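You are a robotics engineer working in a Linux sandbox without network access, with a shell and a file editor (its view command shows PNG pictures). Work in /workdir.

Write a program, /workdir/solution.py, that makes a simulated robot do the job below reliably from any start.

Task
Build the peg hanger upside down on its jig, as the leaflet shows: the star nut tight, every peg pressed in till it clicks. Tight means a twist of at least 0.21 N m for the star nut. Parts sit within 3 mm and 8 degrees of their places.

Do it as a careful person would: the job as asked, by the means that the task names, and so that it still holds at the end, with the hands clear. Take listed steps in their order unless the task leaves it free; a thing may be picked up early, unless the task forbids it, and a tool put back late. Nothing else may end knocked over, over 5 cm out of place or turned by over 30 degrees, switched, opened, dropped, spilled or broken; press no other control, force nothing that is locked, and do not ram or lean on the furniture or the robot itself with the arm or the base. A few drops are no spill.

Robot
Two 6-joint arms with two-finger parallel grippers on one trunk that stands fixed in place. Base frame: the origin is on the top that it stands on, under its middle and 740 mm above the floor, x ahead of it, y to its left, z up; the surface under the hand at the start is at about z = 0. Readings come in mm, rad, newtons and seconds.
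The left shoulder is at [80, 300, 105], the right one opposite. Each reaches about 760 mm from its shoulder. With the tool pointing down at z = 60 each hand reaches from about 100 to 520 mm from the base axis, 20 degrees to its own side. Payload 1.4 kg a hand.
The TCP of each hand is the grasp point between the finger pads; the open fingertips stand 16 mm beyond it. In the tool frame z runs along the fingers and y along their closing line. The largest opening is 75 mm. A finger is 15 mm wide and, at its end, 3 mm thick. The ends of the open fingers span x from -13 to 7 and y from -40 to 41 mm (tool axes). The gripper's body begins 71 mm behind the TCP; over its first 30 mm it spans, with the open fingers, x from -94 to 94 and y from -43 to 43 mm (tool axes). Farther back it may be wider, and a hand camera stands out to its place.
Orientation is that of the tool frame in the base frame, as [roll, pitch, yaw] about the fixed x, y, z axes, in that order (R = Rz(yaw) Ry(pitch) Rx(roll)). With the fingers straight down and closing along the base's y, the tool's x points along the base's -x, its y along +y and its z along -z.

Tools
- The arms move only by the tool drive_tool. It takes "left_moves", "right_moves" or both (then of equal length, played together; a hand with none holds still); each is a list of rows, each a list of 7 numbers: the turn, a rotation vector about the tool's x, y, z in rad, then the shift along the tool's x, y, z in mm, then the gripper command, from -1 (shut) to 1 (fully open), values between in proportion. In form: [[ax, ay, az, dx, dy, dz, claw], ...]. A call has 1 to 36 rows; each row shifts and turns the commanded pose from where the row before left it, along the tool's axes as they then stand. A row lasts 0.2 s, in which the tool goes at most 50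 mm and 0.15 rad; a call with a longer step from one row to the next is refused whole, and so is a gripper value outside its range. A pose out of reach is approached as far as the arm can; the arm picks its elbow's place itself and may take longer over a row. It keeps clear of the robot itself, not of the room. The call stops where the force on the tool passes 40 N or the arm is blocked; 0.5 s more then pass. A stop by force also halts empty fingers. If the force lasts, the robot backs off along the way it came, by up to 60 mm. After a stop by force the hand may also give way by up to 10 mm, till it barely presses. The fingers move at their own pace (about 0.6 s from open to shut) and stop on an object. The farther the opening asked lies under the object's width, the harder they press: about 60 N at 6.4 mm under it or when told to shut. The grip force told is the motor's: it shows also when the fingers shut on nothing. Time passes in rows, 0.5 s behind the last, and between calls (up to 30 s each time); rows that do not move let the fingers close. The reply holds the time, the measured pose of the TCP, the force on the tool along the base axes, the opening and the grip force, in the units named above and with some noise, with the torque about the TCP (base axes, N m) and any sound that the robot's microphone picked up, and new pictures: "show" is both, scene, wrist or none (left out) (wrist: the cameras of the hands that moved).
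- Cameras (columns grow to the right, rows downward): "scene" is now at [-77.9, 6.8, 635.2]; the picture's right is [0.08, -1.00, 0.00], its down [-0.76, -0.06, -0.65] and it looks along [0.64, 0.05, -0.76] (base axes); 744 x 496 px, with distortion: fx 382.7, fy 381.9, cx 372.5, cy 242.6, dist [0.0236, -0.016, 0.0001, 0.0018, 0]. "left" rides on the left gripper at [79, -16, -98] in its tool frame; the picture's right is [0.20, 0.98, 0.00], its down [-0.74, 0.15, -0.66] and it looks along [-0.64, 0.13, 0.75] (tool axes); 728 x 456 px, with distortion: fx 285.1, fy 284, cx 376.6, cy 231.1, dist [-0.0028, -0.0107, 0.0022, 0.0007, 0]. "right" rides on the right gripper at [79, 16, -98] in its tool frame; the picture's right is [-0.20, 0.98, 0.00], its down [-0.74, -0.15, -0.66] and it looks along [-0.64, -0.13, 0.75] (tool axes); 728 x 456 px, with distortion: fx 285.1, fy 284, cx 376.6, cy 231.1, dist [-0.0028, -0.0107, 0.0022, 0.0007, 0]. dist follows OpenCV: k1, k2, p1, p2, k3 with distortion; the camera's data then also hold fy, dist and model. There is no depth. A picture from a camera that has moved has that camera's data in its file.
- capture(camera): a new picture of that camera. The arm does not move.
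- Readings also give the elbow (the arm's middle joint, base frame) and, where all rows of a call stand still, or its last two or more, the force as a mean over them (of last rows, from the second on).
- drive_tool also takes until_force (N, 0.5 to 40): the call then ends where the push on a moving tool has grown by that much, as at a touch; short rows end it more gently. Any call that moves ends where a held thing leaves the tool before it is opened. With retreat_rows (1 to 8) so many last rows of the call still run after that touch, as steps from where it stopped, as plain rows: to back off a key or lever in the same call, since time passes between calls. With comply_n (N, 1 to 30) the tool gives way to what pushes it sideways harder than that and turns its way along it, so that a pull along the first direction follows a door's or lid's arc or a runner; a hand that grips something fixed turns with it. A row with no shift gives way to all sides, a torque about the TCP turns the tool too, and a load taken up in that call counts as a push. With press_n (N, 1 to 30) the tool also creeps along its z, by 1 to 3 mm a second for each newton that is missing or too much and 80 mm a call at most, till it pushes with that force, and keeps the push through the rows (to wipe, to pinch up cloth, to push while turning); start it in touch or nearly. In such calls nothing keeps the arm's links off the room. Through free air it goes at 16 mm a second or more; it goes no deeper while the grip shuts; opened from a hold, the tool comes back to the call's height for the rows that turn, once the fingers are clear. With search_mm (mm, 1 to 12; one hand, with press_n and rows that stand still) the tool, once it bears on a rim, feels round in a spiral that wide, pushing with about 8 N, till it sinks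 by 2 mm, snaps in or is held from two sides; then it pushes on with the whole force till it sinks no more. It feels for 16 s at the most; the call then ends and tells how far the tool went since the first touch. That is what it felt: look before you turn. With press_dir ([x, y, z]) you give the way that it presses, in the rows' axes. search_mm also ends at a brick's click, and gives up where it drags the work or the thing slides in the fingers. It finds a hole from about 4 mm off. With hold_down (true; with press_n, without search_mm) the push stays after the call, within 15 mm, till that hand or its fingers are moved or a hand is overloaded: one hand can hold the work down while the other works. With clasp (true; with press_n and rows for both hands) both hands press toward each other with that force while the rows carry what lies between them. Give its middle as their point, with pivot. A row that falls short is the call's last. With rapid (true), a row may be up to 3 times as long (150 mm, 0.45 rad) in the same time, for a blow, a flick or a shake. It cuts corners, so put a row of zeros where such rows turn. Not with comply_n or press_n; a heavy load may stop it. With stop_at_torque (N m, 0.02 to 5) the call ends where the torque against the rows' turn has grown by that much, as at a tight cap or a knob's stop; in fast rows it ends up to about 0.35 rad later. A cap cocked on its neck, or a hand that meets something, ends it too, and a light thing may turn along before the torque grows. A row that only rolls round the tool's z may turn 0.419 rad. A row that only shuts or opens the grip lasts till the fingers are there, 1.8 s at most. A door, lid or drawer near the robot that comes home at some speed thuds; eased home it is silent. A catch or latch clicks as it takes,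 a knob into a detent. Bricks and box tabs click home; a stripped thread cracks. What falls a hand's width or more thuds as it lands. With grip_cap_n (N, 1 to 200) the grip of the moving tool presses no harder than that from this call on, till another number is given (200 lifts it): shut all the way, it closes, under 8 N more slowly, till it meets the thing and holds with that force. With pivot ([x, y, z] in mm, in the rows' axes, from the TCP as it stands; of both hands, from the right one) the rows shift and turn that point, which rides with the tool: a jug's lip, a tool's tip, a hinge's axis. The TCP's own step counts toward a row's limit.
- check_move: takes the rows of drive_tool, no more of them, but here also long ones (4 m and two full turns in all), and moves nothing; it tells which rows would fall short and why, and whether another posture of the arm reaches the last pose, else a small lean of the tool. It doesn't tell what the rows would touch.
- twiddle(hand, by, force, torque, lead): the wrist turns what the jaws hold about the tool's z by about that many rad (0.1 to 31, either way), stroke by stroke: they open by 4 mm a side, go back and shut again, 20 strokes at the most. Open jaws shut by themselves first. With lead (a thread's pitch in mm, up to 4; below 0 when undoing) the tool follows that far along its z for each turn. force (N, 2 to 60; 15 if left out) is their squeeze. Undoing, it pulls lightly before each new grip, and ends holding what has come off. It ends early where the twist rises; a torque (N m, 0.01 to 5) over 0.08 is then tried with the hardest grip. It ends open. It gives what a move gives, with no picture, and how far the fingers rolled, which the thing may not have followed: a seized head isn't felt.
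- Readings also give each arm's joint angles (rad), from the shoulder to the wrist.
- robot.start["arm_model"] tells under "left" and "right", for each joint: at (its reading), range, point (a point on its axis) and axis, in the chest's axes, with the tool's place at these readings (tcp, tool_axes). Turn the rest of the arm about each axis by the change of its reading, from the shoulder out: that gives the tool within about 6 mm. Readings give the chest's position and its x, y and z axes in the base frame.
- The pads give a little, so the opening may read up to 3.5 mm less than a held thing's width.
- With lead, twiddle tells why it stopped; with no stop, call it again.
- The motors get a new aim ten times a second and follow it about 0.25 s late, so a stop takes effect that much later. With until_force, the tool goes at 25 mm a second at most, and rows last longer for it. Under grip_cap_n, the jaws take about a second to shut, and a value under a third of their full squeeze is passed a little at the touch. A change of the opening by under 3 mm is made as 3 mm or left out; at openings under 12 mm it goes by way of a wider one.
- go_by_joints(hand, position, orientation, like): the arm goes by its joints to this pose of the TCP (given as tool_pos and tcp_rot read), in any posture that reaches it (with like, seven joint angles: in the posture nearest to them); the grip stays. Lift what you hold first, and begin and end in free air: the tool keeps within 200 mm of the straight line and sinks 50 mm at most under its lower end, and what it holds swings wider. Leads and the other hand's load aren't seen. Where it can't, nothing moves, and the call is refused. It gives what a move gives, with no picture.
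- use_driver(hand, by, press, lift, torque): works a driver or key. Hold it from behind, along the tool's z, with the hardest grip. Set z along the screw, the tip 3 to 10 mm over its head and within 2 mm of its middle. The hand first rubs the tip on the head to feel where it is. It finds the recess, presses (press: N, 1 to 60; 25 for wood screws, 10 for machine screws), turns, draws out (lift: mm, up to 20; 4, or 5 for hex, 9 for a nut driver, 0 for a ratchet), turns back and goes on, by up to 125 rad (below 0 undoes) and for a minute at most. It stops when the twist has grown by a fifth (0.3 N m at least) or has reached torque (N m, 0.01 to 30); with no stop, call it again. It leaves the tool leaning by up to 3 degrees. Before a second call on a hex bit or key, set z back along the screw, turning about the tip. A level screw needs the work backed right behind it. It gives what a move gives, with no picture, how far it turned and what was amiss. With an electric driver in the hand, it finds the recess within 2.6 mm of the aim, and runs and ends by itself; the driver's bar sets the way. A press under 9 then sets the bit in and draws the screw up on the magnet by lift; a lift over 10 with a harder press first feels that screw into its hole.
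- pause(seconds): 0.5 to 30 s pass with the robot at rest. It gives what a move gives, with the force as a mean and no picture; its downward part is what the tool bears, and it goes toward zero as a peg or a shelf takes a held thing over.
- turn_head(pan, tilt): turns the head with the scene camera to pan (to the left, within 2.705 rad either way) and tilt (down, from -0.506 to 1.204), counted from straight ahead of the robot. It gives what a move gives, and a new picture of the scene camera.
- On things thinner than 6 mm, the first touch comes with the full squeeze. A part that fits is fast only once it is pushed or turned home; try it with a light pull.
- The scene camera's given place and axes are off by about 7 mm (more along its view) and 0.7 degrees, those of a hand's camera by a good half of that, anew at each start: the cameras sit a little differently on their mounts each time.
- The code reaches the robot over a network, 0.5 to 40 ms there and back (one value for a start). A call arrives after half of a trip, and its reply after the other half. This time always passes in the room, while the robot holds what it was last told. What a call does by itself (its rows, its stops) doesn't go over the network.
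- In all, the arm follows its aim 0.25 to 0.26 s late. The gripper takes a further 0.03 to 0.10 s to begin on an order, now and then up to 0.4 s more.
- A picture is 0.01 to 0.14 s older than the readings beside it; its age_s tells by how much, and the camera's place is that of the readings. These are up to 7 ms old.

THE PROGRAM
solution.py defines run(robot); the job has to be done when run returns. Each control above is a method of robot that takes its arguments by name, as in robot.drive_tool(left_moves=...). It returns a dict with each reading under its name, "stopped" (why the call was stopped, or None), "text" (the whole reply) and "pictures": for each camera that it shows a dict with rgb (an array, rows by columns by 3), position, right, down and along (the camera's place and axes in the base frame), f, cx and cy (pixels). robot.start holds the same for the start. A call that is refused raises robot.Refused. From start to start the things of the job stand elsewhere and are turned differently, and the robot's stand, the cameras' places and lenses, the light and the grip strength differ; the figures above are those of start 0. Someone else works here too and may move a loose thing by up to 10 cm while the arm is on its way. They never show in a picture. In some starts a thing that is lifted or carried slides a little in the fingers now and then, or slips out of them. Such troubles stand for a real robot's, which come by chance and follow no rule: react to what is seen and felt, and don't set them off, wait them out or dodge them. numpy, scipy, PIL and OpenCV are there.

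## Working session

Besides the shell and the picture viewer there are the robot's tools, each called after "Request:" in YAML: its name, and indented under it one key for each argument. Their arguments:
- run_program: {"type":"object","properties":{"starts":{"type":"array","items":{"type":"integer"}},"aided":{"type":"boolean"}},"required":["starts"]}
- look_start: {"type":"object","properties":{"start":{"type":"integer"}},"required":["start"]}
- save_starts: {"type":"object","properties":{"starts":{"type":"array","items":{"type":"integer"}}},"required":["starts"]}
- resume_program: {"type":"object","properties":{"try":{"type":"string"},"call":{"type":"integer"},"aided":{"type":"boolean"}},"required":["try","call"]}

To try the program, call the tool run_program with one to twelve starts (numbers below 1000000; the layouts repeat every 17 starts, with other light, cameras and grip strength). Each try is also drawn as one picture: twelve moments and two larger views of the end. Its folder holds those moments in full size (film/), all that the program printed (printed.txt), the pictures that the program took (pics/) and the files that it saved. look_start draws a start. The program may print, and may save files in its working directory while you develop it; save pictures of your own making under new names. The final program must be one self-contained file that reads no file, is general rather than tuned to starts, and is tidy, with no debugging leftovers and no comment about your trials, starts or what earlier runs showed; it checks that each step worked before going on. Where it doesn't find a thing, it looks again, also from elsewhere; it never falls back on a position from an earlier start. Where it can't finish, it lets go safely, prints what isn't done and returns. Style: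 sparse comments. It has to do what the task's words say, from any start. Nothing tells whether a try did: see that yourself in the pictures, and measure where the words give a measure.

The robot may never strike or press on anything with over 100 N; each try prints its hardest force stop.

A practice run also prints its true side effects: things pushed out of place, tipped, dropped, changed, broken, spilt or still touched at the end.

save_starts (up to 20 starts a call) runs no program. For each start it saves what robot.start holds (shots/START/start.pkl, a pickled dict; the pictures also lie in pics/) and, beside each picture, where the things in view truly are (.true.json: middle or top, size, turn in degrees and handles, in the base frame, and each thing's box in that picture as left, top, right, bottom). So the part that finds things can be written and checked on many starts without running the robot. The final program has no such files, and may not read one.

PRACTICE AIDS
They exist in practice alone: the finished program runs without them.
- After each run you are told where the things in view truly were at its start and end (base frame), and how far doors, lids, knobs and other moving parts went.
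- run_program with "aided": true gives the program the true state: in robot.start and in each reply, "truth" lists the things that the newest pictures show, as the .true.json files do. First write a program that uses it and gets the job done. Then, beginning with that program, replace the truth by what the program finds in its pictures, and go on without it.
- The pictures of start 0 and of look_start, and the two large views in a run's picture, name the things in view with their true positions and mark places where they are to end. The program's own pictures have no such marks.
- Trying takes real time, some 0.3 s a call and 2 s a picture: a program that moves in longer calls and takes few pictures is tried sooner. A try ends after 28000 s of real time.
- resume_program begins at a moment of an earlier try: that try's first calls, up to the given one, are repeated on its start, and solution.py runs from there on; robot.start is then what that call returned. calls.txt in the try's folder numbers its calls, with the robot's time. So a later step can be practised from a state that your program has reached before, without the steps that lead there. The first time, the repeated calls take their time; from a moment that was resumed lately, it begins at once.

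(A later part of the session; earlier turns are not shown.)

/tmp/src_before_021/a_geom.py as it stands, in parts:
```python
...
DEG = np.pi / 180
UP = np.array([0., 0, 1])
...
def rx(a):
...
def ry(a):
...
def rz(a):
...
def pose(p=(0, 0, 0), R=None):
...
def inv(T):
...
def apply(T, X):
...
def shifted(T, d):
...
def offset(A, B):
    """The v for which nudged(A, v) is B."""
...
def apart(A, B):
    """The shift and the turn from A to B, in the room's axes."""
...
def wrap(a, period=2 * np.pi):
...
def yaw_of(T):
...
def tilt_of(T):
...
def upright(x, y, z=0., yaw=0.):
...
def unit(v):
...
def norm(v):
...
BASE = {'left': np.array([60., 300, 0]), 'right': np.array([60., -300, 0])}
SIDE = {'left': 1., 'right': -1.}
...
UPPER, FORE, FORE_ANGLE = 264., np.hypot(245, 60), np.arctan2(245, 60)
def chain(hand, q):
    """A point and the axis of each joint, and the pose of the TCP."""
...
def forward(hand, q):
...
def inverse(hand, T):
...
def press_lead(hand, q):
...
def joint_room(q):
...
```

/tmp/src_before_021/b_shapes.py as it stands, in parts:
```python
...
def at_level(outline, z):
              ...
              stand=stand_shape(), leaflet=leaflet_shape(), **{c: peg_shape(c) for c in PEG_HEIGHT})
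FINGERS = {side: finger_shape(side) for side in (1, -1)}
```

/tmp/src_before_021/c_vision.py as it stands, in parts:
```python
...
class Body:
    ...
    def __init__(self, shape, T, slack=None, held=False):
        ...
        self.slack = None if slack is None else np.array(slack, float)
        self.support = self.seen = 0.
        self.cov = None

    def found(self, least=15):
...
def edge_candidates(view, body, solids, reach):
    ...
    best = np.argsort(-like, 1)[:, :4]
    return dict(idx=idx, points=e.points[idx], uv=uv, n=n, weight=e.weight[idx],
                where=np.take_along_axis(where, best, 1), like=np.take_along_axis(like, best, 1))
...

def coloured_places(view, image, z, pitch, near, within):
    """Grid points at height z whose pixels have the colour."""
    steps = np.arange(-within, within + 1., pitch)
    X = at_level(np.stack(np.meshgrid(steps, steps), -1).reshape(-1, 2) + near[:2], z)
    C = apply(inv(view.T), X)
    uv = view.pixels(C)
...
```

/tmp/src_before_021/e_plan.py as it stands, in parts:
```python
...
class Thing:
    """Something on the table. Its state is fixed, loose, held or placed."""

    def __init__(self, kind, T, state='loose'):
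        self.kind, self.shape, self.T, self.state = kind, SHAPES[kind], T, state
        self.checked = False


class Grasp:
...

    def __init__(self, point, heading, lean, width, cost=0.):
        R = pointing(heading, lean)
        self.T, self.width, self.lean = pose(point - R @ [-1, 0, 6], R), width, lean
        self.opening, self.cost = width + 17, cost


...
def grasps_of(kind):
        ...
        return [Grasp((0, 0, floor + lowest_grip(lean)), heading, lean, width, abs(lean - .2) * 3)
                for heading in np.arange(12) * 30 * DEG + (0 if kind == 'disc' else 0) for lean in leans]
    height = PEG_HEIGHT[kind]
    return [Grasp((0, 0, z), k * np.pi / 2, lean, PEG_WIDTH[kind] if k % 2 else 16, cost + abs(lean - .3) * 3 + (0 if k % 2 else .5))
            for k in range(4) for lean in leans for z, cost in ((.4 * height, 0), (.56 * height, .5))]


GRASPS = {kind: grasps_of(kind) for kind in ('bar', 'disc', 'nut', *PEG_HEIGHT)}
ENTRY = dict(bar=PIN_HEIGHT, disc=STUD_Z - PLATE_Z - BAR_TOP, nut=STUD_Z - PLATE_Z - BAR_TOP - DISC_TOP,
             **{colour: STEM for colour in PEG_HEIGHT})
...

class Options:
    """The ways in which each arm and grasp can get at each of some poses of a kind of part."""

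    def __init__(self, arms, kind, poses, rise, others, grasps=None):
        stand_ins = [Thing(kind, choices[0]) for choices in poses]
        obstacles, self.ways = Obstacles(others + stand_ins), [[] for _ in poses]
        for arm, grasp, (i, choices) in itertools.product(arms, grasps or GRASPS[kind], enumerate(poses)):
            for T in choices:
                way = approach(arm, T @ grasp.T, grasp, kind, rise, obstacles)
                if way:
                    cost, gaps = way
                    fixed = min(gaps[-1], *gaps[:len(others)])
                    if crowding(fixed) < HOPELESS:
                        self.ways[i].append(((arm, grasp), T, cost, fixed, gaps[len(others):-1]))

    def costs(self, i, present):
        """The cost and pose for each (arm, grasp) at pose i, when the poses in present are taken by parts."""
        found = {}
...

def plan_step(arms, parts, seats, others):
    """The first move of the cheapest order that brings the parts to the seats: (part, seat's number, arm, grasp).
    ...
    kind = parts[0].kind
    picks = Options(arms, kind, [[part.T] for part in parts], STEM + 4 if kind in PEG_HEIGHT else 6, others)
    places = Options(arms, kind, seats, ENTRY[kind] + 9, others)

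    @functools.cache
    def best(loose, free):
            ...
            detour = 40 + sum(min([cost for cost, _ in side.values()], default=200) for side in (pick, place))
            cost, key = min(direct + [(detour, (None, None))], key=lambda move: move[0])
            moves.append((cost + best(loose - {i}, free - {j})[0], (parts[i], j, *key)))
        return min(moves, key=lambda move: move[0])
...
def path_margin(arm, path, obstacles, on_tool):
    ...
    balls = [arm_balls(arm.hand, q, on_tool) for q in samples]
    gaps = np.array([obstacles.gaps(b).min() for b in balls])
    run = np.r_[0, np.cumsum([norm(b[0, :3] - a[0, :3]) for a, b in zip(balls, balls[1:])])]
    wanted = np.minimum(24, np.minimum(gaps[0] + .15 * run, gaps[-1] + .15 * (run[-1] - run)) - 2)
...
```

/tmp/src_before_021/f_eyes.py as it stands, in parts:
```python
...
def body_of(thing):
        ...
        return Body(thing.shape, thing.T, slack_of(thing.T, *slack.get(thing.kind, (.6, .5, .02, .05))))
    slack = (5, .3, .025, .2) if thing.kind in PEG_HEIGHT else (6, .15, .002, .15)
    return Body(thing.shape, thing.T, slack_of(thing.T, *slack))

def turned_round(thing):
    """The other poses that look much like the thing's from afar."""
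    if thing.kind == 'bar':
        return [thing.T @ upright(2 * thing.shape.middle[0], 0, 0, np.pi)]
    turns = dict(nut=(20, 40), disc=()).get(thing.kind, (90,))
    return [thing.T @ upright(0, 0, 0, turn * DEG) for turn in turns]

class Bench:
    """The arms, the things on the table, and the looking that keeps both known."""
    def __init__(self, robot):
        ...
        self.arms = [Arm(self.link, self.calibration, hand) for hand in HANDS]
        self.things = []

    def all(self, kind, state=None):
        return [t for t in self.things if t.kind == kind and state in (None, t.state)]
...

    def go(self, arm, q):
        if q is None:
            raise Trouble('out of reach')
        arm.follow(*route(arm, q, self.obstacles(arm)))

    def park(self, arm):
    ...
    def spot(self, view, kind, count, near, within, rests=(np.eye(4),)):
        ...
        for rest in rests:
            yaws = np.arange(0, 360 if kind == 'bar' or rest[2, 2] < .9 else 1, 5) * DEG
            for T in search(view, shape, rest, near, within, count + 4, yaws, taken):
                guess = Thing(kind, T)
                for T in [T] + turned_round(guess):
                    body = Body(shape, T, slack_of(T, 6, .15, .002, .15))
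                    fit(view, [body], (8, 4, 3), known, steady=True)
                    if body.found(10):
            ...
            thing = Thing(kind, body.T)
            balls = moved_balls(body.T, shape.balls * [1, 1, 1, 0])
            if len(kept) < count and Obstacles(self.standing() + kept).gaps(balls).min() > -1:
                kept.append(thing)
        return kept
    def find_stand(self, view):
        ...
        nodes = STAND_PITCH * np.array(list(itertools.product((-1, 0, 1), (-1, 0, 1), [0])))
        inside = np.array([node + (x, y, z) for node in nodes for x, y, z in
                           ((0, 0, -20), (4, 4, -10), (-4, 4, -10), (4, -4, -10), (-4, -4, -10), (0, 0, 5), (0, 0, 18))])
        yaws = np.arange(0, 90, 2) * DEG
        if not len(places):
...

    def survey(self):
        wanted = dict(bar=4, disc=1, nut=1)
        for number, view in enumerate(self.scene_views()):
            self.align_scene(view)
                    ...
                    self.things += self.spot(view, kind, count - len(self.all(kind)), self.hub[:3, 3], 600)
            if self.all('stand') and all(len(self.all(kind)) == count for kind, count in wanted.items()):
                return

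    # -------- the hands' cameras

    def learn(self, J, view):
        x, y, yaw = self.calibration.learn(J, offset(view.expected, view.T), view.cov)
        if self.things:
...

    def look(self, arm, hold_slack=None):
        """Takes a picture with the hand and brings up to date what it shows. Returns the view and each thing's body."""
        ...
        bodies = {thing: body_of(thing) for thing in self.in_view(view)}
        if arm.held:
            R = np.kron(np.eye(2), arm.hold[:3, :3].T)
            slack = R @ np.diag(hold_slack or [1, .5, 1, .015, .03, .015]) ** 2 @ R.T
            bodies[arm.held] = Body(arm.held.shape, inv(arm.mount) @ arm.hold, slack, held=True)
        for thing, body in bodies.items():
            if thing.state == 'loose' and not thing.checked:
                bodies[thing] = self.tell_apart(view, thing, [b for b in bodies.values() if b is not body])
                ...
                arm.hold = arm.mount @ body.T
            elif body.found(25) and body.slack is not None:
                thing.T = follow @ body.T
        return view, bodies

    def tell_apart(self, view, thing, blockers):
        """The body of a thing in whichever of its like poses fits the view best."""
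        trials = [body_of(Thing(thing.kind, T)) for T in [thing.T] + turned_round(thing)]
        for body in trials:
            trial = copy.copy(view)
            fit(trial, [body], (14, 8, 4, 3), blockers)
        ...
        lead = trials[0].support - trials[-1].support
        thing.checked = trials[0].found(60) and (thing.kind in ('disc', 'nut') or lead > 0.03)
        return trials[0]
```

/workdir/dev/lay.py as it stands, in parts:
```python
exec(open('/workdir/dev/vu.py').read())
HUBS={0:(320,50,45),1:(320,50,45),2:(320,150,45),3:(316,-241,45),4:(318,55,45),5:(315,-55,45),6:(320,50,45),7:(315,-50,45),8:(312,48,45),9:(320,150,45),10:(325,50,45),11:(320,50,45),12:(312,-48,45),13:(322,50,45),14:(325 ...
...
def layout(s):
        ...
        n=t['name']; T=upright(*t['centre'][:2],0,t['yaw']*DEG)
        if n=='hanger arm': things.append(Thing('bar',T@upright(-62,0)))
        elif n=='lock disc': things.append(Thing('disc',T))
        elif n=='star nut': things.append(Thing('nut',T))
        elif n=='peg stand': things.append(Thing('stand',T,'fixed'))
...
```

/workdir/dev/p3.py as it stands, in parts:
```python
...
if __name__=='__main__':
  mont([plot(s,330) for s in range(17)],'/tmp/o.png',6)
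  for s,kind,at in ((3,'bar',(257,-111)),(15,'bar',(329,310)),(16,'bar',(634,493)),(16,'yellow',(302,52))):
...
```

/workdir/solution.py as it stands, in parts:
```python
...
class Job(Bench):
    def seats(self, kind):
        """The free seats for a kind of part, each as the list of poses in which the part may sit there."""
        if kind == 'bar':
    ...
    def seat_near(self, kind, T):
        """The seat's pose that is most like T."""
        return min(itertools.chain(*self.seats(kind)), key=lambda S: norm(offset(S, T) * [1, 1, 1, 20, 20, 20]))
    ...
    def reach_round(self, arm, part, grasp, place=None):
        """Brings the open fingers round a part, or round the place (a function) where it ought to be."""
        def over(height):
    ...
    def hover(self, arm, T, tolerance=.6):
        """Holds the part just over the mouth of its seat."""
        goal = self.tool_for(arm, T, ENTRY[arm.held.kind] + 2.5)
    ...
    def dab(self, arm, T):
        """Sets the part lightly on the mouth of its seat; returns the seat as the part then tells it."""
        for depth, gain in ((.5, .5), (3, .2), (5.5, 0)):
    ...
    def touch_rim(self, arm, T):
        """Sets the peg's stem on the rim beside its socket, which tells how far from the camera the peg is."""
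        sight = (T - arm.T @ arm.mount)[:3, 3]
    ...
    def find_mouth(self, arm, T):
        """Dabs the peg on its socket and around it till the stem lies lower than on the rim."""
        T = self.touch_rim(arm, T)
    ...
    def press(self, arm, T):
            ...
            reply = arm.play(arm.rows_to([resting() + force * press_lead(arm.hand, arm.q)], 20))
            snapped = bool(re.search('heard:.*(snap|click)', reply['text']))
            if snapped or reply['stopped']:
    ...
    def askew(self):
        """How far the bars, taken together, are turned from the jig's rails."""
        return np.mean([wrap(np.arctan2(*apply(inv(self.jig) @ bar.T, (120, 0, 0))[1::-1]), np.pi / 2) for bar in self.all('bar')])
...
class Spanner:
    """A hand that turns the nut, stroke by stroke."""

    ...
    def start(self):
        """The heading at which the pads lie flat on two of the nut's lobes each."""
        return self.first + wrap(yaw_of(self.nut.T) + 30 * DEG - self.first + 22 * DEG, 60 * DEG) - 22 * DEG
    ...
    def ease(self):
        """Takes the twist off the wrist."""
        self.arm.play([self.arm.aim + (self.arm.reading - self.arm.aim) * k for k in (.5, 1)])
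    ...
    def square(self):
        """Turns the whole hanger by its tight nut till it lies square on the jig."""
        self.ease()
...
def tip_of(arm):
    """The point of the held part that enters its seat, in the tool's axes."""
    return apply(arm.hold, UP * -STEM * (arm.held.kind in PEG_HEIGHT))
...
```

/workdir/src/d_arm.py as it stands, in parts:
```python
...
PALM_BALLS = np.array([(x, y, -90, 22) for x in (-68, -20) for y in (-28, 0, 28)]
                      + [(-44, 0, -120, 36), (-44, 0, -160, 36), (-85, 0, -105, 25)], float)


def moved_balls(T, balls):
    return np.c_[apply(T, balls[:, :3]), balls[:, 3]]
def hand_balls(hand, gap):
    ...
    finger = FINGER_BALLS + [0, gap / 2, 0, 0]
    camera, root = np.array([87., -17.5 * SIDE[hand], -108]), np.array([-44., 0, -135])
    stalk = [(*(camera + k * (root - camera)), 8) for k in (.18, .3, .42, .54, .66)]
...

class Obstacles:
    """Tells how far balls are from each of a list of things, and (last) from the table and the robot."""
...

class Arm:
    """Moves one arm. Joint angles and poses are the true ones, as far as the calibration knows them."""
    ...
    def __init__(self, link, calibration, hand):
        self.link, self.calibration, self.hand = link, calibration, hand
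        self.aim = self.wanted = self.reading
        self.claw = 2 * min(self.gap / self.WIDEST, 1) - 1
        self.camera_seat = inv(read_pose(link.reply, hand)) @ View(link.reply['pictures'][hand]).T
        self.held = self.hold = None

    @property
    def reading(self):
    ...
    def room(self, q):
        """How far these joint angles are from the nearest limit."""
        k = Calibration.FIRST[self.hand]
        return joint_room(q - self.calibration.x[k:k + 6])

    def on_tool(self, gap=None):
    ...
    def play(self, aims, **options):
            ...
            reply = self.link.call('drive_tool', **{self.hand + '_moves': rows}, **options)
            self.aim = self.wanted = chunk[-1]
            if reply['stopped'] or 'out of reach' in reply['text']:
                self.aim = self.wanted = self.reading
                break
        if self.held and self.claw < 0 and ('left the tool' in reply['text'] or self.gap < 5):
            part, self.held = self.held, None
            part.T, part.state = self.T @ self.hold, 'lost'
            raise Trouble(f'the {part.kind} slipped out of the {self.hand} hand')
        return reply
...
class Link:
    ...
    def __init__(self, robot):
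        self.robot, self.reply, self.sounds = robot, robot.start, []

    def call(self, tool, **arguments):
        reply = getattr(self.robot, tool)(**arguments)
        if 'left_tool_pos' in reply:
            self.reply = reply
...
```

```bash
cd /workdir && python - <<'EOF'
def sub(path, *pairs):
    s = open(path).read()
    for a, b in pairs:
        assert s.count(a) == 1, (path, s.count(a), a)
        s = s.replace(a, b)
    open(path, 'w').write(s)

sub('src/d_arm.py',
('''class Obstacles:''', '''def fold_gap(hand, q):
    """How far the hand's camera is from its own upper arm."""
    points, _, T = chain(hand, q)
    link, camera = points[2] - points[1], apply(T, CAMERA_BALL * [1, SIDE[hand], 1]) - points[1]
    return norm(camera - link * np.clip(camera @ link / UPPER ** 2, 0, 1)) - 71


class Obstacles:'''),
('''    camera, root = np.array([87., -17.5 * SIDE[hand], -108]), np.array([-44., 0, -135])''',
 '''    camera, root = CAMERA_BALL * [1, SIDE[hand], 1], np.array([-44., 0, -135])'''),
('''def moved_balls(T, balls):''', '''def moved_balls(T, balls):'''),
('''(-85, 0, -105, 25)], float)
''', '''(-85, 0, -105, 25)], float)
CAMERA_BALL = np.array([87., -17.5, -108])
'''),
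('''        """How far these joint angles are from the nearest limit."""
        k = Calibration.FIRST[self.hand]
        return joint_room(q - self.calibration.x[k:k + 6])
''', '''        """About how far these joint angles are from a limit, or from folding the arm into itself."""
        k = Calibration.FIRST[self.hand]
        room = joint_room(q - self.calibration.x[k:k + 6])
        return room if room < 0 else min(room, (fold_gap(self.hand, q) - 5) / 300)
'''),
('''        self.held = self.hold = None
''', '''        self.held = self.hold = None
        self.cut_short = False
'''),
('''            self.aim = self.wanted = chunk[-1]
            if reply['stopped'] or 'out of reach' in reply['text']:
                self.aim = self.wanted = self.reading
                break
        if self.held and self.claw < 0 and ('left the tool' in reply['text'] or self.gap < 5):
            part, self.held = self.held, None
            part.T, part.state = self.T @ self.hold, 'lost'
''', '''            short = re.search(r'out of reach\\D*(\\d+)', reply['text'])
            self.aim = self.wanted = self.reading if reply['stopped'] else chunk[int(short[1]) - 1 if short else -1]
            if fell_short(reply):
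                self.cut_short = True
                break
        if self.held and ('left the tool' in reply['text'] or self.gap < 5):
            part, self.held = self.held, None
            part.T, part.state, part.fell = self.T @ self.hold, 'lost', True
'''),
('''        if reply['stopped'] or 'out of reach' in reply['text']:
            raise''', '''        if fell_short(reply):
            raise'''),
('''class Arm:''', '''def fell_short(reply):
    return bool(reply['stopped']) or 'out of reach' in reply['text']


class Arm:'''),
('''        self.aim = self.wanted = self.reading
        self.link.call('go_by_joints', hand=self.hand, position=self.link.reply[self.hand + '_tool_pos'],
                       orientation=self.link.reply[self.hand + '_tcp_rot'])
''', '''        reading, reply = self.reading, self.link.reply
        self.link.call('go_by_joints', hand=self.hand, position=reply[self.hand + '_tool_pos'], orientation=reply[self.hand + '_tcp_rot'])
        self.aim, self.wanted, self.cut_short = reading, reading, False
'''),
('''        self.robot, self.reply, self.sounds = robot, robot.start, []

    def call(self, tool, **arguments):
        reply = getattr(self.robot, tool)(**arguments)
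''', '''        self.robot, self.reply = robot, robot.start

    def call(self, tool, **arguments):
        try:
            reply = getattr(self.robot, tool)(**arguments)
        except self.robot.Refused as refusal:
            raise Trouble(f'{tool} was refused: {refusal}') from refusal
'''))

sub('src/b_shapes.py',
('''FINGERS = {side''', '''FINGERS = {side'''))
open('src/b_shapes.py', 'a').write('''

def rests_of(kind):
    """The ways in which a part can lie on a level surface."""
    turns = dict(bar=[rx(k * np.pi / 2) for k in range(4)], disc=[rx(0), rx(np.pi)],
                 nut=[rx(0), rx(np.pi), ry(90 * DEG) @ rz(30 * DEG)]).get(kind, [ry(91 * DEG), rx(-92.6 * DEG)])
    return [pose(-UP * (SHAPES[kind].corners @ R[2]).min(), R) for R in turns]
''')

sub('src/e_plan.py',
('''    """Something on the table. Its state is fixed, loose, held or placed."""''', '''    """Something on the table. Its state is fixed, loose, lost, held or placed."""'''),
('''        self.checked = False
''', '''        self.checked = self.fell = False
        self.base = None

    @property
    def middle(self):
        return apply(self.T, self.shape.middle)
'''),
('''    def __init__(self, point, heading, lean, width, cost=0.):
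        R = pointing(heading, lean)
        self.T, self.width, self.lean = pose(point - R @ [-1, 0, 6], R), width, lean
        self.opening, self.cost = width + 17, cost
''', '''    def __init__(self, point, heading, lean, width, cost=0., spare=17.):
        R = pointing(heading, lean)
        self.T, self.width, self.lean = pose(point - R @ [-1, 0, 6], R), width, lean
        self.opening, self.cost = width + spare, cost
'''),
(''' + (0 if kind == 'disc' else 0)''', ''),
('''    return [Grasp((0, 0, z), k * np.pi / 2, lean, PEG_WIDTH[kind] if k % 2 else 16, cost + abs(lean - .3) * 3 + (0 if k % 2 else .5))
            for k in range(4) for lean in leans for z, cost in ((.4 * height, 0), (.56 * height, .5))]
''', '''    deep = [((0, 0, z * height), lean, cost, 17) for lean in leans for z, cost in ((.4, 0), (.56, .5))]
    shallow = [((-4, 0, z * height), lean * DEG, 3, 12) for lean, z in ((0, .66), (35, .45), (45, .45), (50, .45))]
    return [Grasp(rz(heading) @ point, heading, lean, width, cost + more + abs(lean - .3) * 3, spare)
            for heading, width, more in zip(np.arange(4) * np.pi / 2, (16, PEG_WIDTH[kind]) * 2, (.5, 0) * 2)
            for point, lean, cost, spare in deep + shallow]
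'''),
('''    gaps = np.array([obstacles.gaps(b).min() for b in balls])
''', '''    gaps = np.array([min(obstacles.gaps(b).min(), 3 * fold_gap(arm.hand, q) - 25) for b, q in zip(balls, samples)])
'''),
('''            cost, key = min(direct + [(detour, (None, None))], key=lambda move: move[0])
''', '''            cost, key = min(direct + [(detour + len(loose) / 100, (None, None))], key=lambda move: move[0])
'''))
EOF
python - <<'EOF'
s=open('/workdir/src/f_eyes.py').read()
def sub(a,b):
    global s
    assert s.count(a)==1,(s.count(a),a)
    s=s.replace(a,b)
sub('''    slack = (5, .3, .025, .2) if thing.kind in PEG_HEIGHT else (6, .15, .002, .15)
''','''    slack = (6, 3, .1, .15) if thing.fell else (5, .3, .025, .2) if thing.kind in PEG_HEIGHT else (6, .15, .002, .15)
''')
sub('''    if thing.kind == 'bar':
        return [thing.T @ upright(2 * thing.shape.middle[0], 0, 0, np.pi)]
''','''    if thing.kind == 'bar' or 1 < tilt_of(thing.T) < 2:
        return [pose(thing.middle * [2, 2, 0], rz(np.pi)) @ thing.T]
''')
sub('''        arm.follow(*route(arm, q, self.obstacles(arm)))
''','''        if arm.cut_short:
            arm.sync()
        arm.follow(*route(arm, q, self.obstacles(arm)))
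''')
sub('''            if self.all('stand') and all(len(self.all(kind)) == count for kind, count in wanted.items()):
                return
''','''            if self.all('stand') and all(len(self.all(kind)) == count for kind, count in wanted.items()):
                return
        if not self.all('stand'):
            raise Trouble('the stand with the pegs is not to be seen')
        for kind, count in wanted.items():
            self.things += [Thing(kind, self.hub, 'lost') for _ in range(count - len(self.all(kind)))]
''')
sub('''            elif body.found(25) and body.slack is not None:
                thing.T = follow @ body.T
        return view, bodies
''','''            elif body.found(25) and body.slack is not None:
                thing.T = follow @ body.T
        for peg in self.things:
            if peg.base:
                peg.T = peg.base[0].T @ peg.base[1]
        return view, bodies
''')
sub('''        trials = [body_of(Thing(thing.kind, T)) for T in [thing.T] + turned_round(thing)]
        for body in trials:
''','''        trials = []
        for T in [thing.T] + turned_round(thing):
            like = copy.copy(thing)
            like.T = T
            trials.append(body_of(like))
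        for body in trials:
''')
sub('''(thing.kind in ('disc', 'nut') or lead > 0.03)''','''(thing.kind in ('disc', 'nut', 'stand') or lead > 0.03)''')
open('/workdir/src/f_eyes.py','w').write(s)
EOF
grep -n "def spot" -A24 src/f_eyes.py | head -5; cat runs/021_start0/looks.pkl | wc -c; grep "look#" runs/021_start0/trace.txt | cut -c1-260 | head -40
```

```text
127:    def spot(self, view, kind, count, near, within, rests=(np.eye(4),)):
128-        """Up to count parts of a kind that the view shows and that are not known yet."""
129-        shape, found = SHAPES[kind], []
130-        known = [Body(t.shape, t.T) for t in self.standing()]
131-        taken = view.covered_by([b for b in known if b.shape.colour == shape.colour or b.shape is SHAPES['leaflet']], 1)
38662701
[610] look#0 r cam [-0.3 -2.0  0.6  0.3  0.1 -0.6] hu:0.73/94 ji:0.82/106 ba:0.87/260 ba:0.85/115 ba:0.81/120 di:0.77/118 nu:0.77/166 ba:0.85/28 ye*:0.61/92
[615] look#1 r cam [-0.8 -0.5  0.9  0.1 -0.1 -0.1] hu:0.73/103 ji:0.78/97 ba:0.86/276 ba:0.84/98 ba:0.83/89 di:0.77/129 nu:0.76/176 ba:0.87/71 ye*:0.58/99
[620] look#2 r cam [ 0.4 -0.4 -0.5  0.1  0.2 -0.1] hu:0.73/105 ji:0.77/97 ba:0.84/275 ba:0.84/97 ba:0.82/88 di:0.77/130 nu:0.73/173 ba:0.85/76 ye*:0.50/108
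[624] look#3 r cam [-1.1  0.5  0.9 -0.1 -0.2  0.0] hu:0.72/102 ji:0.79/95 ba:0.85/280 ba:0.84/98 ba:0.83/90 di:0.77/130 nu:0.77/175 ba:0.85/69 ye*:0.54/98
[640] look#4 r cam [-0.0 -0.9  0.4  0.2 -0.1 -0.1] hu:0.56/37 ji:0.82/86 ye:0.76/117 ba:0.82/139 ba:0.85/112 ba:0.82/118 di:0.78/104 nu:0.80/150
[643] look#5 r cam [ 0.9 -0.6 -0.5  0.2  0.2  0.2] hu:0.73/35 ji:0.70/98 st:0.78/50 ye:0.75/75 ye:0.81/74 ye:0.83/74 re:0.78/82 re:0.57/86 re:0.71/80 re:0.89/13 gr:0.72/90 ba:0.82/130 di:0.76/24 ba:0.79/87
[645] look#6 r cam [ 0.2 -0.2  0.2 -0.0  0.0  0.0] hu:0.70/32 ji:0.71/78 st:0.76/51 ye:0.75/98 ye:0.80/80 ye:0.82/102 re:0.78/97 re:0.64/95 re:0.71/92 re:0.84/34 gr:0.72/112 ba:0.74/130 di:0.65/18 ba:0.79/37
[656] look#7 r cam [ 0.3  0.1  0.2  0.0 -0.0  0.1] hu:0.69/24 ji:0.73/62 st:0.77/52 ye:0.78/160 re:0.77/120 re:0.67/106 re:0.71/122 re:0.85/60 gr:0.66/126 ba:0.71/126 ye*:0.75/72
[658] look#8 r cam [-1.3  0.3 -0.5 -0.0 -0.2 -0.1] hu:0.57/39 ji:0.75/102 ye:0.79/23 ba:0.80/47 ba:0.88/247 ba:0.84/123 di:0.78/89 nu:0.78/163 ye*:0.59/78
[663] look#9 r cam [-0.4  0.2 -0.3  0.0  0.0 -0.0] hu:0.70/72 ji:0.70/100 ba:0.91/29 ba:0.84/256 ba:0.83/126 di:0.75/146 nu:0.76/175 ye*:0.67/76
[668] look#10 r cam [ 1.0  0.1  0.0 -0.0  0.2 -0.0] hu:0.69/72 ji:0.70/96 ba:0.91/22 ba:0.83/263 ba:0.84/124 di:0.76/143 nu:0.75/169 ye*:0.63/80
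[672] look#11 r cam [-1.2  0.5 -0.4 -0.1 -0.2  0.1] hu:0.65/66 ji:0.76/99 ba:0.91/25 ba:0.83/261 ba:0.84/125 di:0.77/139 nu:0.76/174 ye*:0.66/76
[688] look#12 r cam [-0.0 -0.4  0.3  0.1  0.1 -0.1] ji:0.77/84 ye:0.78/19 ye:0.80/112 ba:0.82/181 ba:0.83/121 di:0.69/40 nu:0.74/147
[691] look#13 r cam [-0.4  0.9  0.6 -0.3  0.0 -0.2] hu:0.50/46 ji:0.69/87 st:0.83/24 ye:0.55/34 ye:0.85/102 re:0.84/34 ba:0.80/14 ba:0.64/69 di:0.81/49 nu:0.68/38 ba:0.72/76
[693] look#14 r cam [-0.3 -0.1  0.1 -0.1 -0.1 -0.1] hu:0.50/54 ji:0.71/66 st:0.81/28 ye:0.82/129 re:0.85/20 re:0.81/83 ba:0.80/10 ba:0.56/58 di:0.83/52 nu:0.63/39 ba:0.59/48
[701] look#15 r cam [-0.6 -0.2  0.1 -0.1 -0.1 -0.1] ji:0.71/47 st:0.81/38 ye:0.84/24 re:0.83/94 re:0.86/63 re:0.79/131 ba:0.72/38 di:0.37/11 nu:0.77/33 ba:0.48/30 ye*:0.50/168
[703] look#16 r cam [-1.3 -0.3 -0.4  0.2  0.1 -0.3] ji:0.79/68 ba:0.77/126 ye*:0.54/164
[708] look#17 r cam [-0.6 -0.1  0.3 -0.0 -0.0 -0.2] ji:0.76/67 ba:0.80/106 di:0.77/17 nu:0.72/97 ye*:0.57/164
[713] look#18 r cam [ 0.8  0.5 -0.3 -0.1  0.1  0.0] ji:0.80/61 ba:0.79/80 di:0.58/14 nu:0.70/103 ye*:0.54/162
[717] look#19 r cam [-1.4 -0.4  0.4  0.1 -0.2 -0.1] ji:0.82/63 ba:0.78/101 di:0.77/16 nu:0.69/87 ye*:0.55/162
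[732] look#20 r cam [ 1.0 -0.8 -0.2  0.2  0.2  0.0] ji:0.81/27 ye:0.79/129 ba:0.71/20
[735] look#21 r cam [-0.3  0.2  0.6 -0.2  0.1 -0.0] hu:0.51/8 ji:0.61/88 st:0.82/59 ye:0.75/96 re:0.82/20 re:0.82/76 re:0.82/87 re:0.77/76 gr:0.70/66 ba:0.61/29 ba:0.77/81
[737] look#22 r cam [-0.2  0.0  0.2 -0.0 -0.0 -0.0] ji:0.59/75 st:0.83/62 ye:0.80/98 re:0.77/50 re:0.83/95 re:0.81/98 re:0.73/76 gr:0.55/107 ba:0.64/35 ba:0.80/50
[746] look#23 r cam [-0.0 -0.0  0.2 -0.1  0.0  0.0] ji:0.65/46 st:0.82/60 re:0.77/67 re:0.82/110 re:0.79/116 re:0.39/13 gr:0.58/107 ba:0.58/48 ba:0.81/12 ye*:0.55/124
[748] look#24 r cam [ 0.2 -0.4 -0.1  0.1 -0.1 -0.1] hu:0.63/58 ji:0.76/123 ye:0.73/127 ye:0.71/19 ye:0.72/110 ba:0.83/143 ba:0.78/123 di:0.84/38 nu:0.20/19 ba:0.84/118 ye*:0.57/122
[753] look#25 r cam [-0.0 -0.2  0.4  0.0 -0.1 -0.1] hu:0.71/39 ji:0.75/121 ye:0.66/136 ye:0.75/21 ye:0.78/85 ba:0.84/154 ba:0.75/118 di:0.82/25 nu:0.61/41 ba:0.87/136 ye*:0.59/120
[758] look#26 r cam [ 0.6 -0.1 -0.3  0.0  0.1 -0.0] hu:0.74/39 ji:0.75/115 ye:0.67/134 ye:0.82/16 ye:0.77/71 ba:0.83/154 ba:0.78/116 di:0.80/26 nu:0.58/44 ba:0.84/135 ye*:0.56/116
[762] look#27 r cam [-0.1  0.1  0.2 -0.1 -0.2  0.0] hu:0.69/40 ji:0.75/119 ye:0.69/136 ye:0.75/20 ye:0.82/79 ba:0.84/153 ba:0.75/117 di:0.82/26 nu:0.62/40 ba:0.84/135 ye*:0.58/118
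[769] look#28 r cam [ 0.2 -0.1 -0.1  0.0  0.0 -0.0] hu:0.68/42 ji:0.75/119 ye:0.69/136 ye:0.71/29 ye:0.77/89 ba:0.83/154 ba:0.73/120 di:0.77/21 nu:0.65/47 ba:0.83/143 ye*:0.59/118
[784] look#29 r cam [ 0.2 -0.4  0.5  0.1 -0.0 -0.0] hu:0.60/67 ji:0.78/116 ye:0.66/113 ye:0.80/112 ye:0.79/54 ye:0.75/104 ba:0.83/135 ba:0.80/124 ba:0.23/22 di:0.77/78 nu:0.73/114 ba:0.65/37
[788] look#30 l cam [ 0.7 -2.5 -0.3  0.5  0.1  0.0] st:0.72/24 re:0.81/110 re:0.47/76 re:0.54/37 gr:0.37/92
[790] look#31 l cam [ 0.5 -1.1  0.3  0.1  0.0  0.1] st:0.72/30 re:0.78/116 re:0.73/88 re:0.81/118 gr:0.82/154
[798] look#32 l cam [ 0.2 -0.5  0.1  0.1  0.0 -0.0] st:0.76/34 re:0.72/124 re:0.79/177 gr:0.79/164 re*:0.64/112
[800] look#33 l cam [ 0.1 -0.2  0.5 -0.1  0.0  0.1] hu:0.69/77 ji:0.70/169 ye:0.74/30 ye:0.69/100 ye:0.69/102 ba:0.77/107 ba:0.81/119 di:0.62/41 nu:0.89/10 ba:0.82/120 re*:0.66/102
[805] look#34 l cam [ 0.2 -0.1  0.2  0.0  0.1  0.1] hu:0.68/60 ji:0.68/162 ye:0.30/12 ye:0.66/105 ye:0.70/93 ba:0.76/89 ba:0.76/114 di:0.87/20 ba:0.81/124 re*:0.65/110
[810] look#35 l cam [-0.0  0.2  0.2 -0.0 -0.0 -0.0] hu:0.70/57 ji:0.67/160 ye:0.61/10 ye:0.67/106 ye:0.71/98 ye:0.64/9 ba:0.76/91 ba:0.75/113 di:0.87/18 nu:0.49/14 ba:0.77/126 re*:0.65/98
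[813] look#36 l cam [-0.1 -0.0  0.0  0.0 -0.2  0.1] hu:0.76/53 ji:0.68/163 ye:0.52/12 ye:0.66/107 ye:0.71/94 ba:0.73/94 ba:0.77/114 di:0.86/18 ba:0.80/127 re*:0.67/100
```

```bash
cd /workdir && cat > /tmp/a.py <<'EOF'
exec(open('/workdir/dev/vu.py').read())
L=looks('021_start0'); ims=[]
for i in (2,18,26,35):
    v,B=unpack(L[i]); k=[j for j,b in enumerate(B) if b.held][0]
    im=cv2.resize((255*(v.rgb/255)**.7).astype(np.uint8)[...,::-1],None,fx=4,fy=4,interpolation=cv2.INTER_CUBIC)
    c=edge_candidates(v,B[k],solids_seen(v,B),3); r,w,_,_=edge_pull(v,B[k],c,.6)
    for (u,x),ww in zip((c['uv']+.5)*4-.5,w): cv2.circle(im,(int(u*16),int(x*16)),28,(255,0,0) if ww>.4 else (255,0,255),-1,cv2.LINE_AA,4)
    lo=np.maximum(c['uv'].min(0)-30,0)*4; hi=(c['uv'].max(0)+30)*4
    ims.append(im[int(lo[1]):int(hi[1]),int(lo[0]):int(hi[0])][::-1,::-1])
mont(ims,'/tmp/o.png',4)
EOF
python /tmp/a.py
```

```text
(no output)
```

View /tmp/o.png

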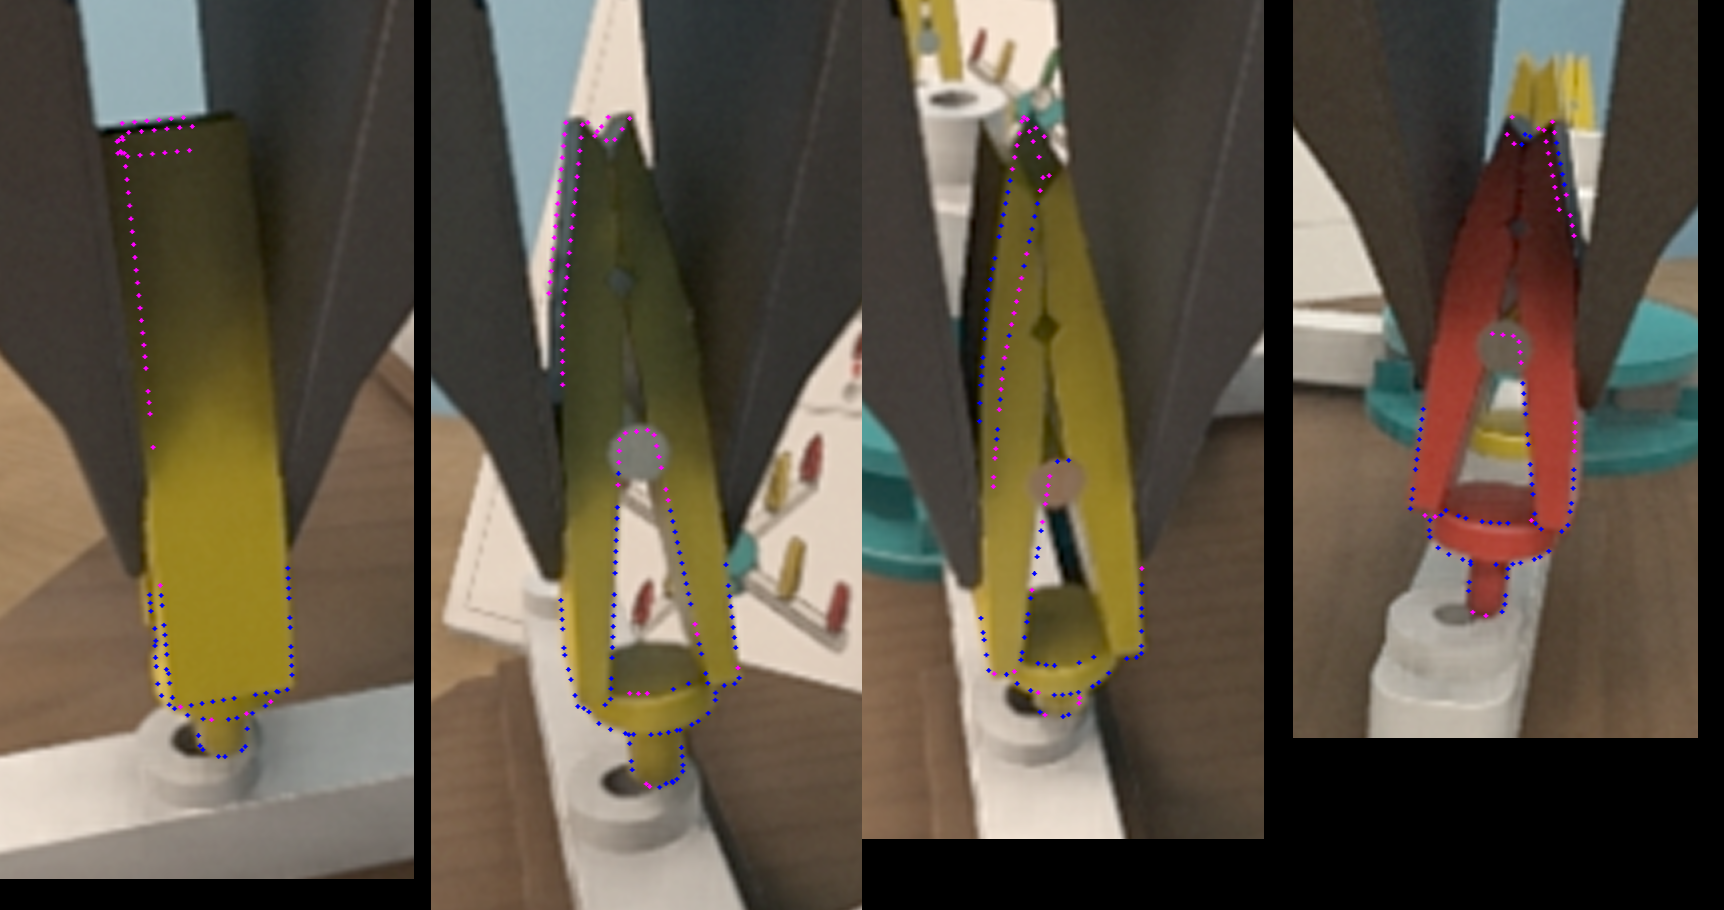

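```bash
cd /workdir && cat > /tmp/ed.py <<'EOF'
def sub(path, *pairs):
    s = open(path).read()
    for a, b in pairs:
        assert s.count(a) == 1, (path, s.count(a), a)
        s = s.replace(a, b)
    open(path, 'w').write(s)
def cut(path, a, b, new):
    s = open(path).read(); i = s.index(a); j = s.index(b, i) if b else len(s)
    open(path, 'w').write(s[:i] + new + s[j:])
EOF
python - <<'EOF'
exec(open('/tmp/ed.py').read())
sub('src/c_vision.py',
('''        self.support = self.seen = 0.
        self.cov = None
''','''        self.weight, self.support, self.seen, self.cov = shape.weight, 0., 0., None
'''),
('weight=e.weight[idx],','weight=body.weight[idx],'))

sub('src/e_plan.py',
('''GRASPS = {kind: grasps_of(kind) for kind in ('bar', 'disc', 'nut', *PEG_HEIGHT)}
''','''def odd_grasps_of(kind):
    """Grasps that are only good for moving a part to a better place or posture."""
    if kind == 'bar':
        return [Grasp((x, 0, lowest_grip(lean)), heading, lean, 16, 2, 13)
                for x in (0, 15, 100) for heading in (0, np.pi) for lean in np.arange(-30, 51, 15) * DEG]
    if kind == 'nut':
        return [Grasp((0, 0, 11), k * np.pi / 6, lean * DEG, 33) for k in range(12) for lean in (70, 90, 110, 135, 160)]
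    return [Grasp(rz(k * np.pi / 2) @ (-4, 0, .45 * PEG_HEIGHT[kind]), k * np.pi / 2, lean * DEG, PEG_WIDTH[kind] if k % 2 else 16, 0, 14)
            for k in range(4) for lean in (65, 80, 100, 115, 130) if kind in PEG_HEIGHT]


def touches_of(kind):
    """Poses of the shut fingers with their tips just over the top of a part."""
    points = dict(bar=[(x, 0, BAR_TOP) for x in (15, 40, 90, 105)], disc=at_level(ring(31, 12), 4.6), nut=[(0, 0, NUT_TOP)])
    return [Grasp(point + UP * 2 - pointing(heading, lean) @ (3, 0, 8.5), heading, lean, 0, lean, 0) for point in points.get(kind, ())
            for heading in np.arange(12) * np.pi / 6 for lean in np.array([5, 20, 35, 45, 50]) * DEG]


COUNT = dict(bar=4, disc=1, nut=1, yellow=4, red=4, green=1)
GRASPS = {kind: grasps_of(kind) for kind in COUNT}
'''))
cut('src/e_plan.py','class Options:','    def costs(self','''class Options:
    """The ways in which each of some (arm, grasp) pairs can get at each of some places of a kind of part.
    A place is a list of poses that are as good as each other."""

    def __init__(self, keys, kind, places, rise, others):
        stand_ins = [Thing(kind, choices[0]) for choices in places]
        obstacles, self.ways = Obstacles(others + stand_ins), [[] for _ in places]
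        for (arm, grasp), (i, choices) in itertools.product(keys, enumerate(places)):
            for T in choices:
                way = approach(arm, T @ grasp.T, grasp, kind, rise, obstacles)
                if way:
                    cost, gaps = way
                    fixed = min(gaps[-1], *gaps[:len(others)])
                    if crowding(fixed) < HOPELESS:
                        self.ways[i].append(((arm, grasp), T, cost, fixed, gaps[len(others):-1]))

''')
sub('src/e_plan.py',
('''    def costs(self, i, present):
        """The cost and pose for each (arm, grasp) at pose i, when the poses in present are taken by parts."""''',
'''    def costs(self, i=0, present=()):
        """The cost and pose for each (arm, grasp) at place i, when the places in present are taken by parts."""'''),
('''def plan_step(arms, parts, seats, others):''','''def cheapest(ways):
    """The cost, (arm, grasp) and pose of the best of some ways."""
    return min([(cost + key[1].cost, key, T) for key, (cost, T) in ways.items()], key=lambda way: way[0], default=(HOPELESS, None, None))


def pick_rise(kind):
    return STEM + 4 if kind in PEG_HEIGHT else 6


def plan_step(arms, parts, seats, others):'''),
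('''    picks = Options(arms, kind, [[part.T] for part in parts], STEM + 4 if kind in PEG_HEIGHT else 6, others)
    places = Options(arms, kind, seats, ENTRY[kind] + 9, others)
''','''    keys = list(itertools.product(arms, GRASPS[kind]))
    picks = Options(keys, kind, [[part.T] for part in parts], pick_rise(kind), others)
    places = Options(keys, kind, seats, ENTRY[kind] + 9, others)
'''))

sub('src/f_eyes.py',
('''            bodies[arm.held] = Body(arm.held.shape, inv(arm.mount) @ arm.hold, slack, held=True)
''','''            held = bodies[arm.held] = Body(arm.held.shape, inv(arm.mount) @ arm.hold, slack, held=True)
            x, _, z = apply(arm.hold, held.shape.points).T
            held.weight = held.weight * np.where((z < 0) & (x < 12), .25, 1)  # in the fingers' shadow
'''),
('''            yaws = np.arange(0, 360 if kind == 'bar' or rest[2, 2] < .9 else 1, 5) * DEG
''','''            yaws = np.arange(0, 360 if kind == 'bar' or abs(rest[2, 2]) < .9 else 1, 5) * DEG
'''),
('''                guess = Thing(kind, T)
                for T in [T] + turned_round(guess):
''','''                guess = Thing(kind, T)
                under = np.r_[guess.middle[:2], apply(T, shape.corners)[:, 2].min() - 3, 0]
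                for T in [T] + turned_round(guess) if obstacles.gaps(under[None]).min() < 4 else []:
'''),
('''        shape, found = SHAPES[kind], []
''','''        shape, found, obstacles = SHAPES[kind], [], Obstacles(self.standing())
'''),
('''            balls = moved_balls(body.T, shape.balls * [1, 1, 1, 0])
            if len(kept) < count and Obstacles(self.standing() + kept).gaps(balls).min() > -1:
''','''            balls = moved_balls(body.T, shape.balls[shape.balls[:, 2] > 0] * [1, 1, 1, 0])
            if len(kept) < count and Obstacles([t for t in self.standing() + kept if t.kind != 'jig']).gaps(balls).min() > -1:
'''),
('''        inside = np.array([node + (x, y, z) for node in nodes for x, y, z in
                           ((0, 0, -20), (4, 4, -10), (-4, 4, -10), (4, -4, -10), (-4, -4, -10), (0, 0, 5), (0, 0, 18))])
''','''        inside = np.vstack([node + PEG_CORE - UP * 25 for node in nodes])
'''),
('''class Bench:''','''PEG_CORE = np.array([(0, 0, 5), (4, 4, 15), (-4, 4, 15), (4, -4, 15), (-4, -4, 15), (0, 0, 30), (0, 0, 43)])


class Bench:'''),
('''    def survey(self):
''','''    def follow_stand(self, view):
        """Finds the stand again by the pegs that are left in it."""
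        stand = self.all('stand')[0]
        pegs = [t for t in self.things if t.kind in PEG_HEIGHT and t.state in ('loose', 'lost') and not t.fell]
        free = ~view.covered_by([body_of(t) for t in self.things if t.kind == 'leaflet' or t.base], 3)
        places, turns = grid_round(stand.T[:3, 3], 141, 3, 0), np.arange(-48, 49, 3) * DEG
        yaws = yaw_of(stand.T) + turns
        scores = np.mean([pattern_scores(view, view.colour(peg.kind) * free, apply(inv(stand.T) @ peg.T, PEG_CORE), np.zeros((0, 3)),
                                         places, yaws) for peg in pegs], 0) - .1 * np.abs(turns)
        for T, _ in best_places(scores, places, yaws, 20, 1, .7):
            move = T @ inv(stand.T)
            for thing in pegs + [stand]:
                thing.T, thing.state, thing.checked = move @ thing.T, 'loose', False
            return True
        return False

    def survey(self):
'''),
('''        wanted = dict(bar=4, disc=1, nut=1)
''','''        wanted = {kind: count for kind, count in COUNT.items() if kind not in PEG_HEIGHT}
'''),
('''                return
        if not self.all('stand'):''','''                break
        if not self.all('stand'):'''),
('''        for kind, count in wanted.items():
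            self.things += [Thing(kind, self.hub, 'lost')''','''        self.table = ConvexHull([t.middle[:2] for t in self.things] + [base[:2] for base in BASE.values()]).equations
        for kind, count in wanted.items():
            self.things += [Thing(kind, self.hub, 'lost')'''),
('''        self.things = []

''','''        self.things, self.table = [], None

'''),
('''    def go(self, arm, q):''','''    def on_table(self, point):
        """Whether a point lies among the places where things have stood."""
        return np.max(self.table @ [point[0], point[1], 1]) < 10

    def go(self, arm, q):'''))
sub('src/c_vision.py',
('''def coloured_places(view, image, z, pitch, near, within):
    """Grid points at height z whose pixels have the colour."""
    steps = np.arange(-within, within + 1., pitch)
    X = at_level(np.stack(np.meshgrid(steps, steps), -1).reshape(-1, 2) + near[:2], z)
''','''def grid_round(near, within, pitch, z):
    steps = np.arange(-within, within + 1., pitch)
    return at_level(np.stack(np.meshgrid(steps, steps), -1).reshape(-1, 2) + near[:2], z)


def coloured_places(view, image, z, pitch, near, within):
    """Grid points at height z whose pixels have the colour."""
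    X = grid_round(near, within, pitch, z)
'''))
EOF
cat > src/g_job.py <<'EOF'


# ---------------------------------------------------------------- handling parts

def name_of(kind):
    return dict(bar='hanger arm', disc='lock disc', nut='star nut').get(kind, kind + ' peg')


def tip_of(arm):
    """The point of the held part that enters its seat, in the tool's axes."""
    return apply(arm.hold, UP * -STEM * (arm.held.kind in PEG_HEIGHT))


def held_key(arm):
    grasp = Grasp(np.zeros(3), 0, 0, arm.gap + 1.5, spare=14)
    grasp.T = inv(arm.hold)
    return arm, grasp


class Handler(Bench):
    """Finds parts, takes them up and sets them down."""

    def view_of(self, target, distance, swing=0.):
        """Brings the camera of the better placed hand over a point; returns that arm."""
        (_, q), arm = min([(viewpoint(arm, target, Obstacles(self.standing()), distance, swing), arm)
                           for arm in self.arms], key=lambda entry: entry[0][0])
        self.take_turn(arm)
        arm.open(Arm.WIDEST)
        self.go(arm, q)
        return arm

    def hand_search_view(self, arm):
        view, _ = self.look(arm)
        view.T = arm.T @ arm.mount
        return view

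    def rests(self, part):
        if not part.fell:
            return [np.eye(4)]
        lying = [shifted(rest, UP * z) for rest in rests_of(part.kind) for z in (0, STAND_TOP, JIG_Z + 3)]
        return lying + [pose(UP * STAND_TOP)] * (part.kind in PEG_HEIGHT)

    def inspect(self, part):
        """Looks at a loose part from near by; tells whether it is there."""
        found = False
        for distance, swing in ((185, 0), (170, .7), (170, -.7)):
            arm = self.view_of(part.middle, distance, swing)
            if part.fell or swing and not found:
                part.state = 'lost'
                for seen in self.spot(self.hand_search_view(arm), part.kind, 1, part.middle, 50, self.rests(part)):
                    part.T = seen.T
                part.state = 'loose'
            body = self.look(arm)[1].get(part)
            found = body is not None and body.found(25)
            if part.checked:
                break
        part.checked, part.state = found, 'loose' if found else 'lost'
        return found

    def search_views(self, part):
        """Views that may show a lost part, each with the middle and the reach of the area to search."""
        if part.fell:
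            below = part.middle * [1, 1, 0] + UP * 40
            yield self.hand_search_view(self.view_of(below, 260)), below, 200
        for arm in self.arms:
            self.park(arm)
        for view in self.scene_views():
            self.align_scene(view)
            yield view, self.hub[:3, 3], 600
        for target in at_level(ring(230, 8, self.hub[:2, 3]), 0):
            if self.on_table(target) and any(viewpoint(arm, target, Obstacles(self.standing()), 280)[1] is not None for arm in self.arms):
                yield self.hand_search_view(self.view_of(target, 280)), target, 260

    def seek(self, part):
        """Finds a part that is not where it was thought to be."""
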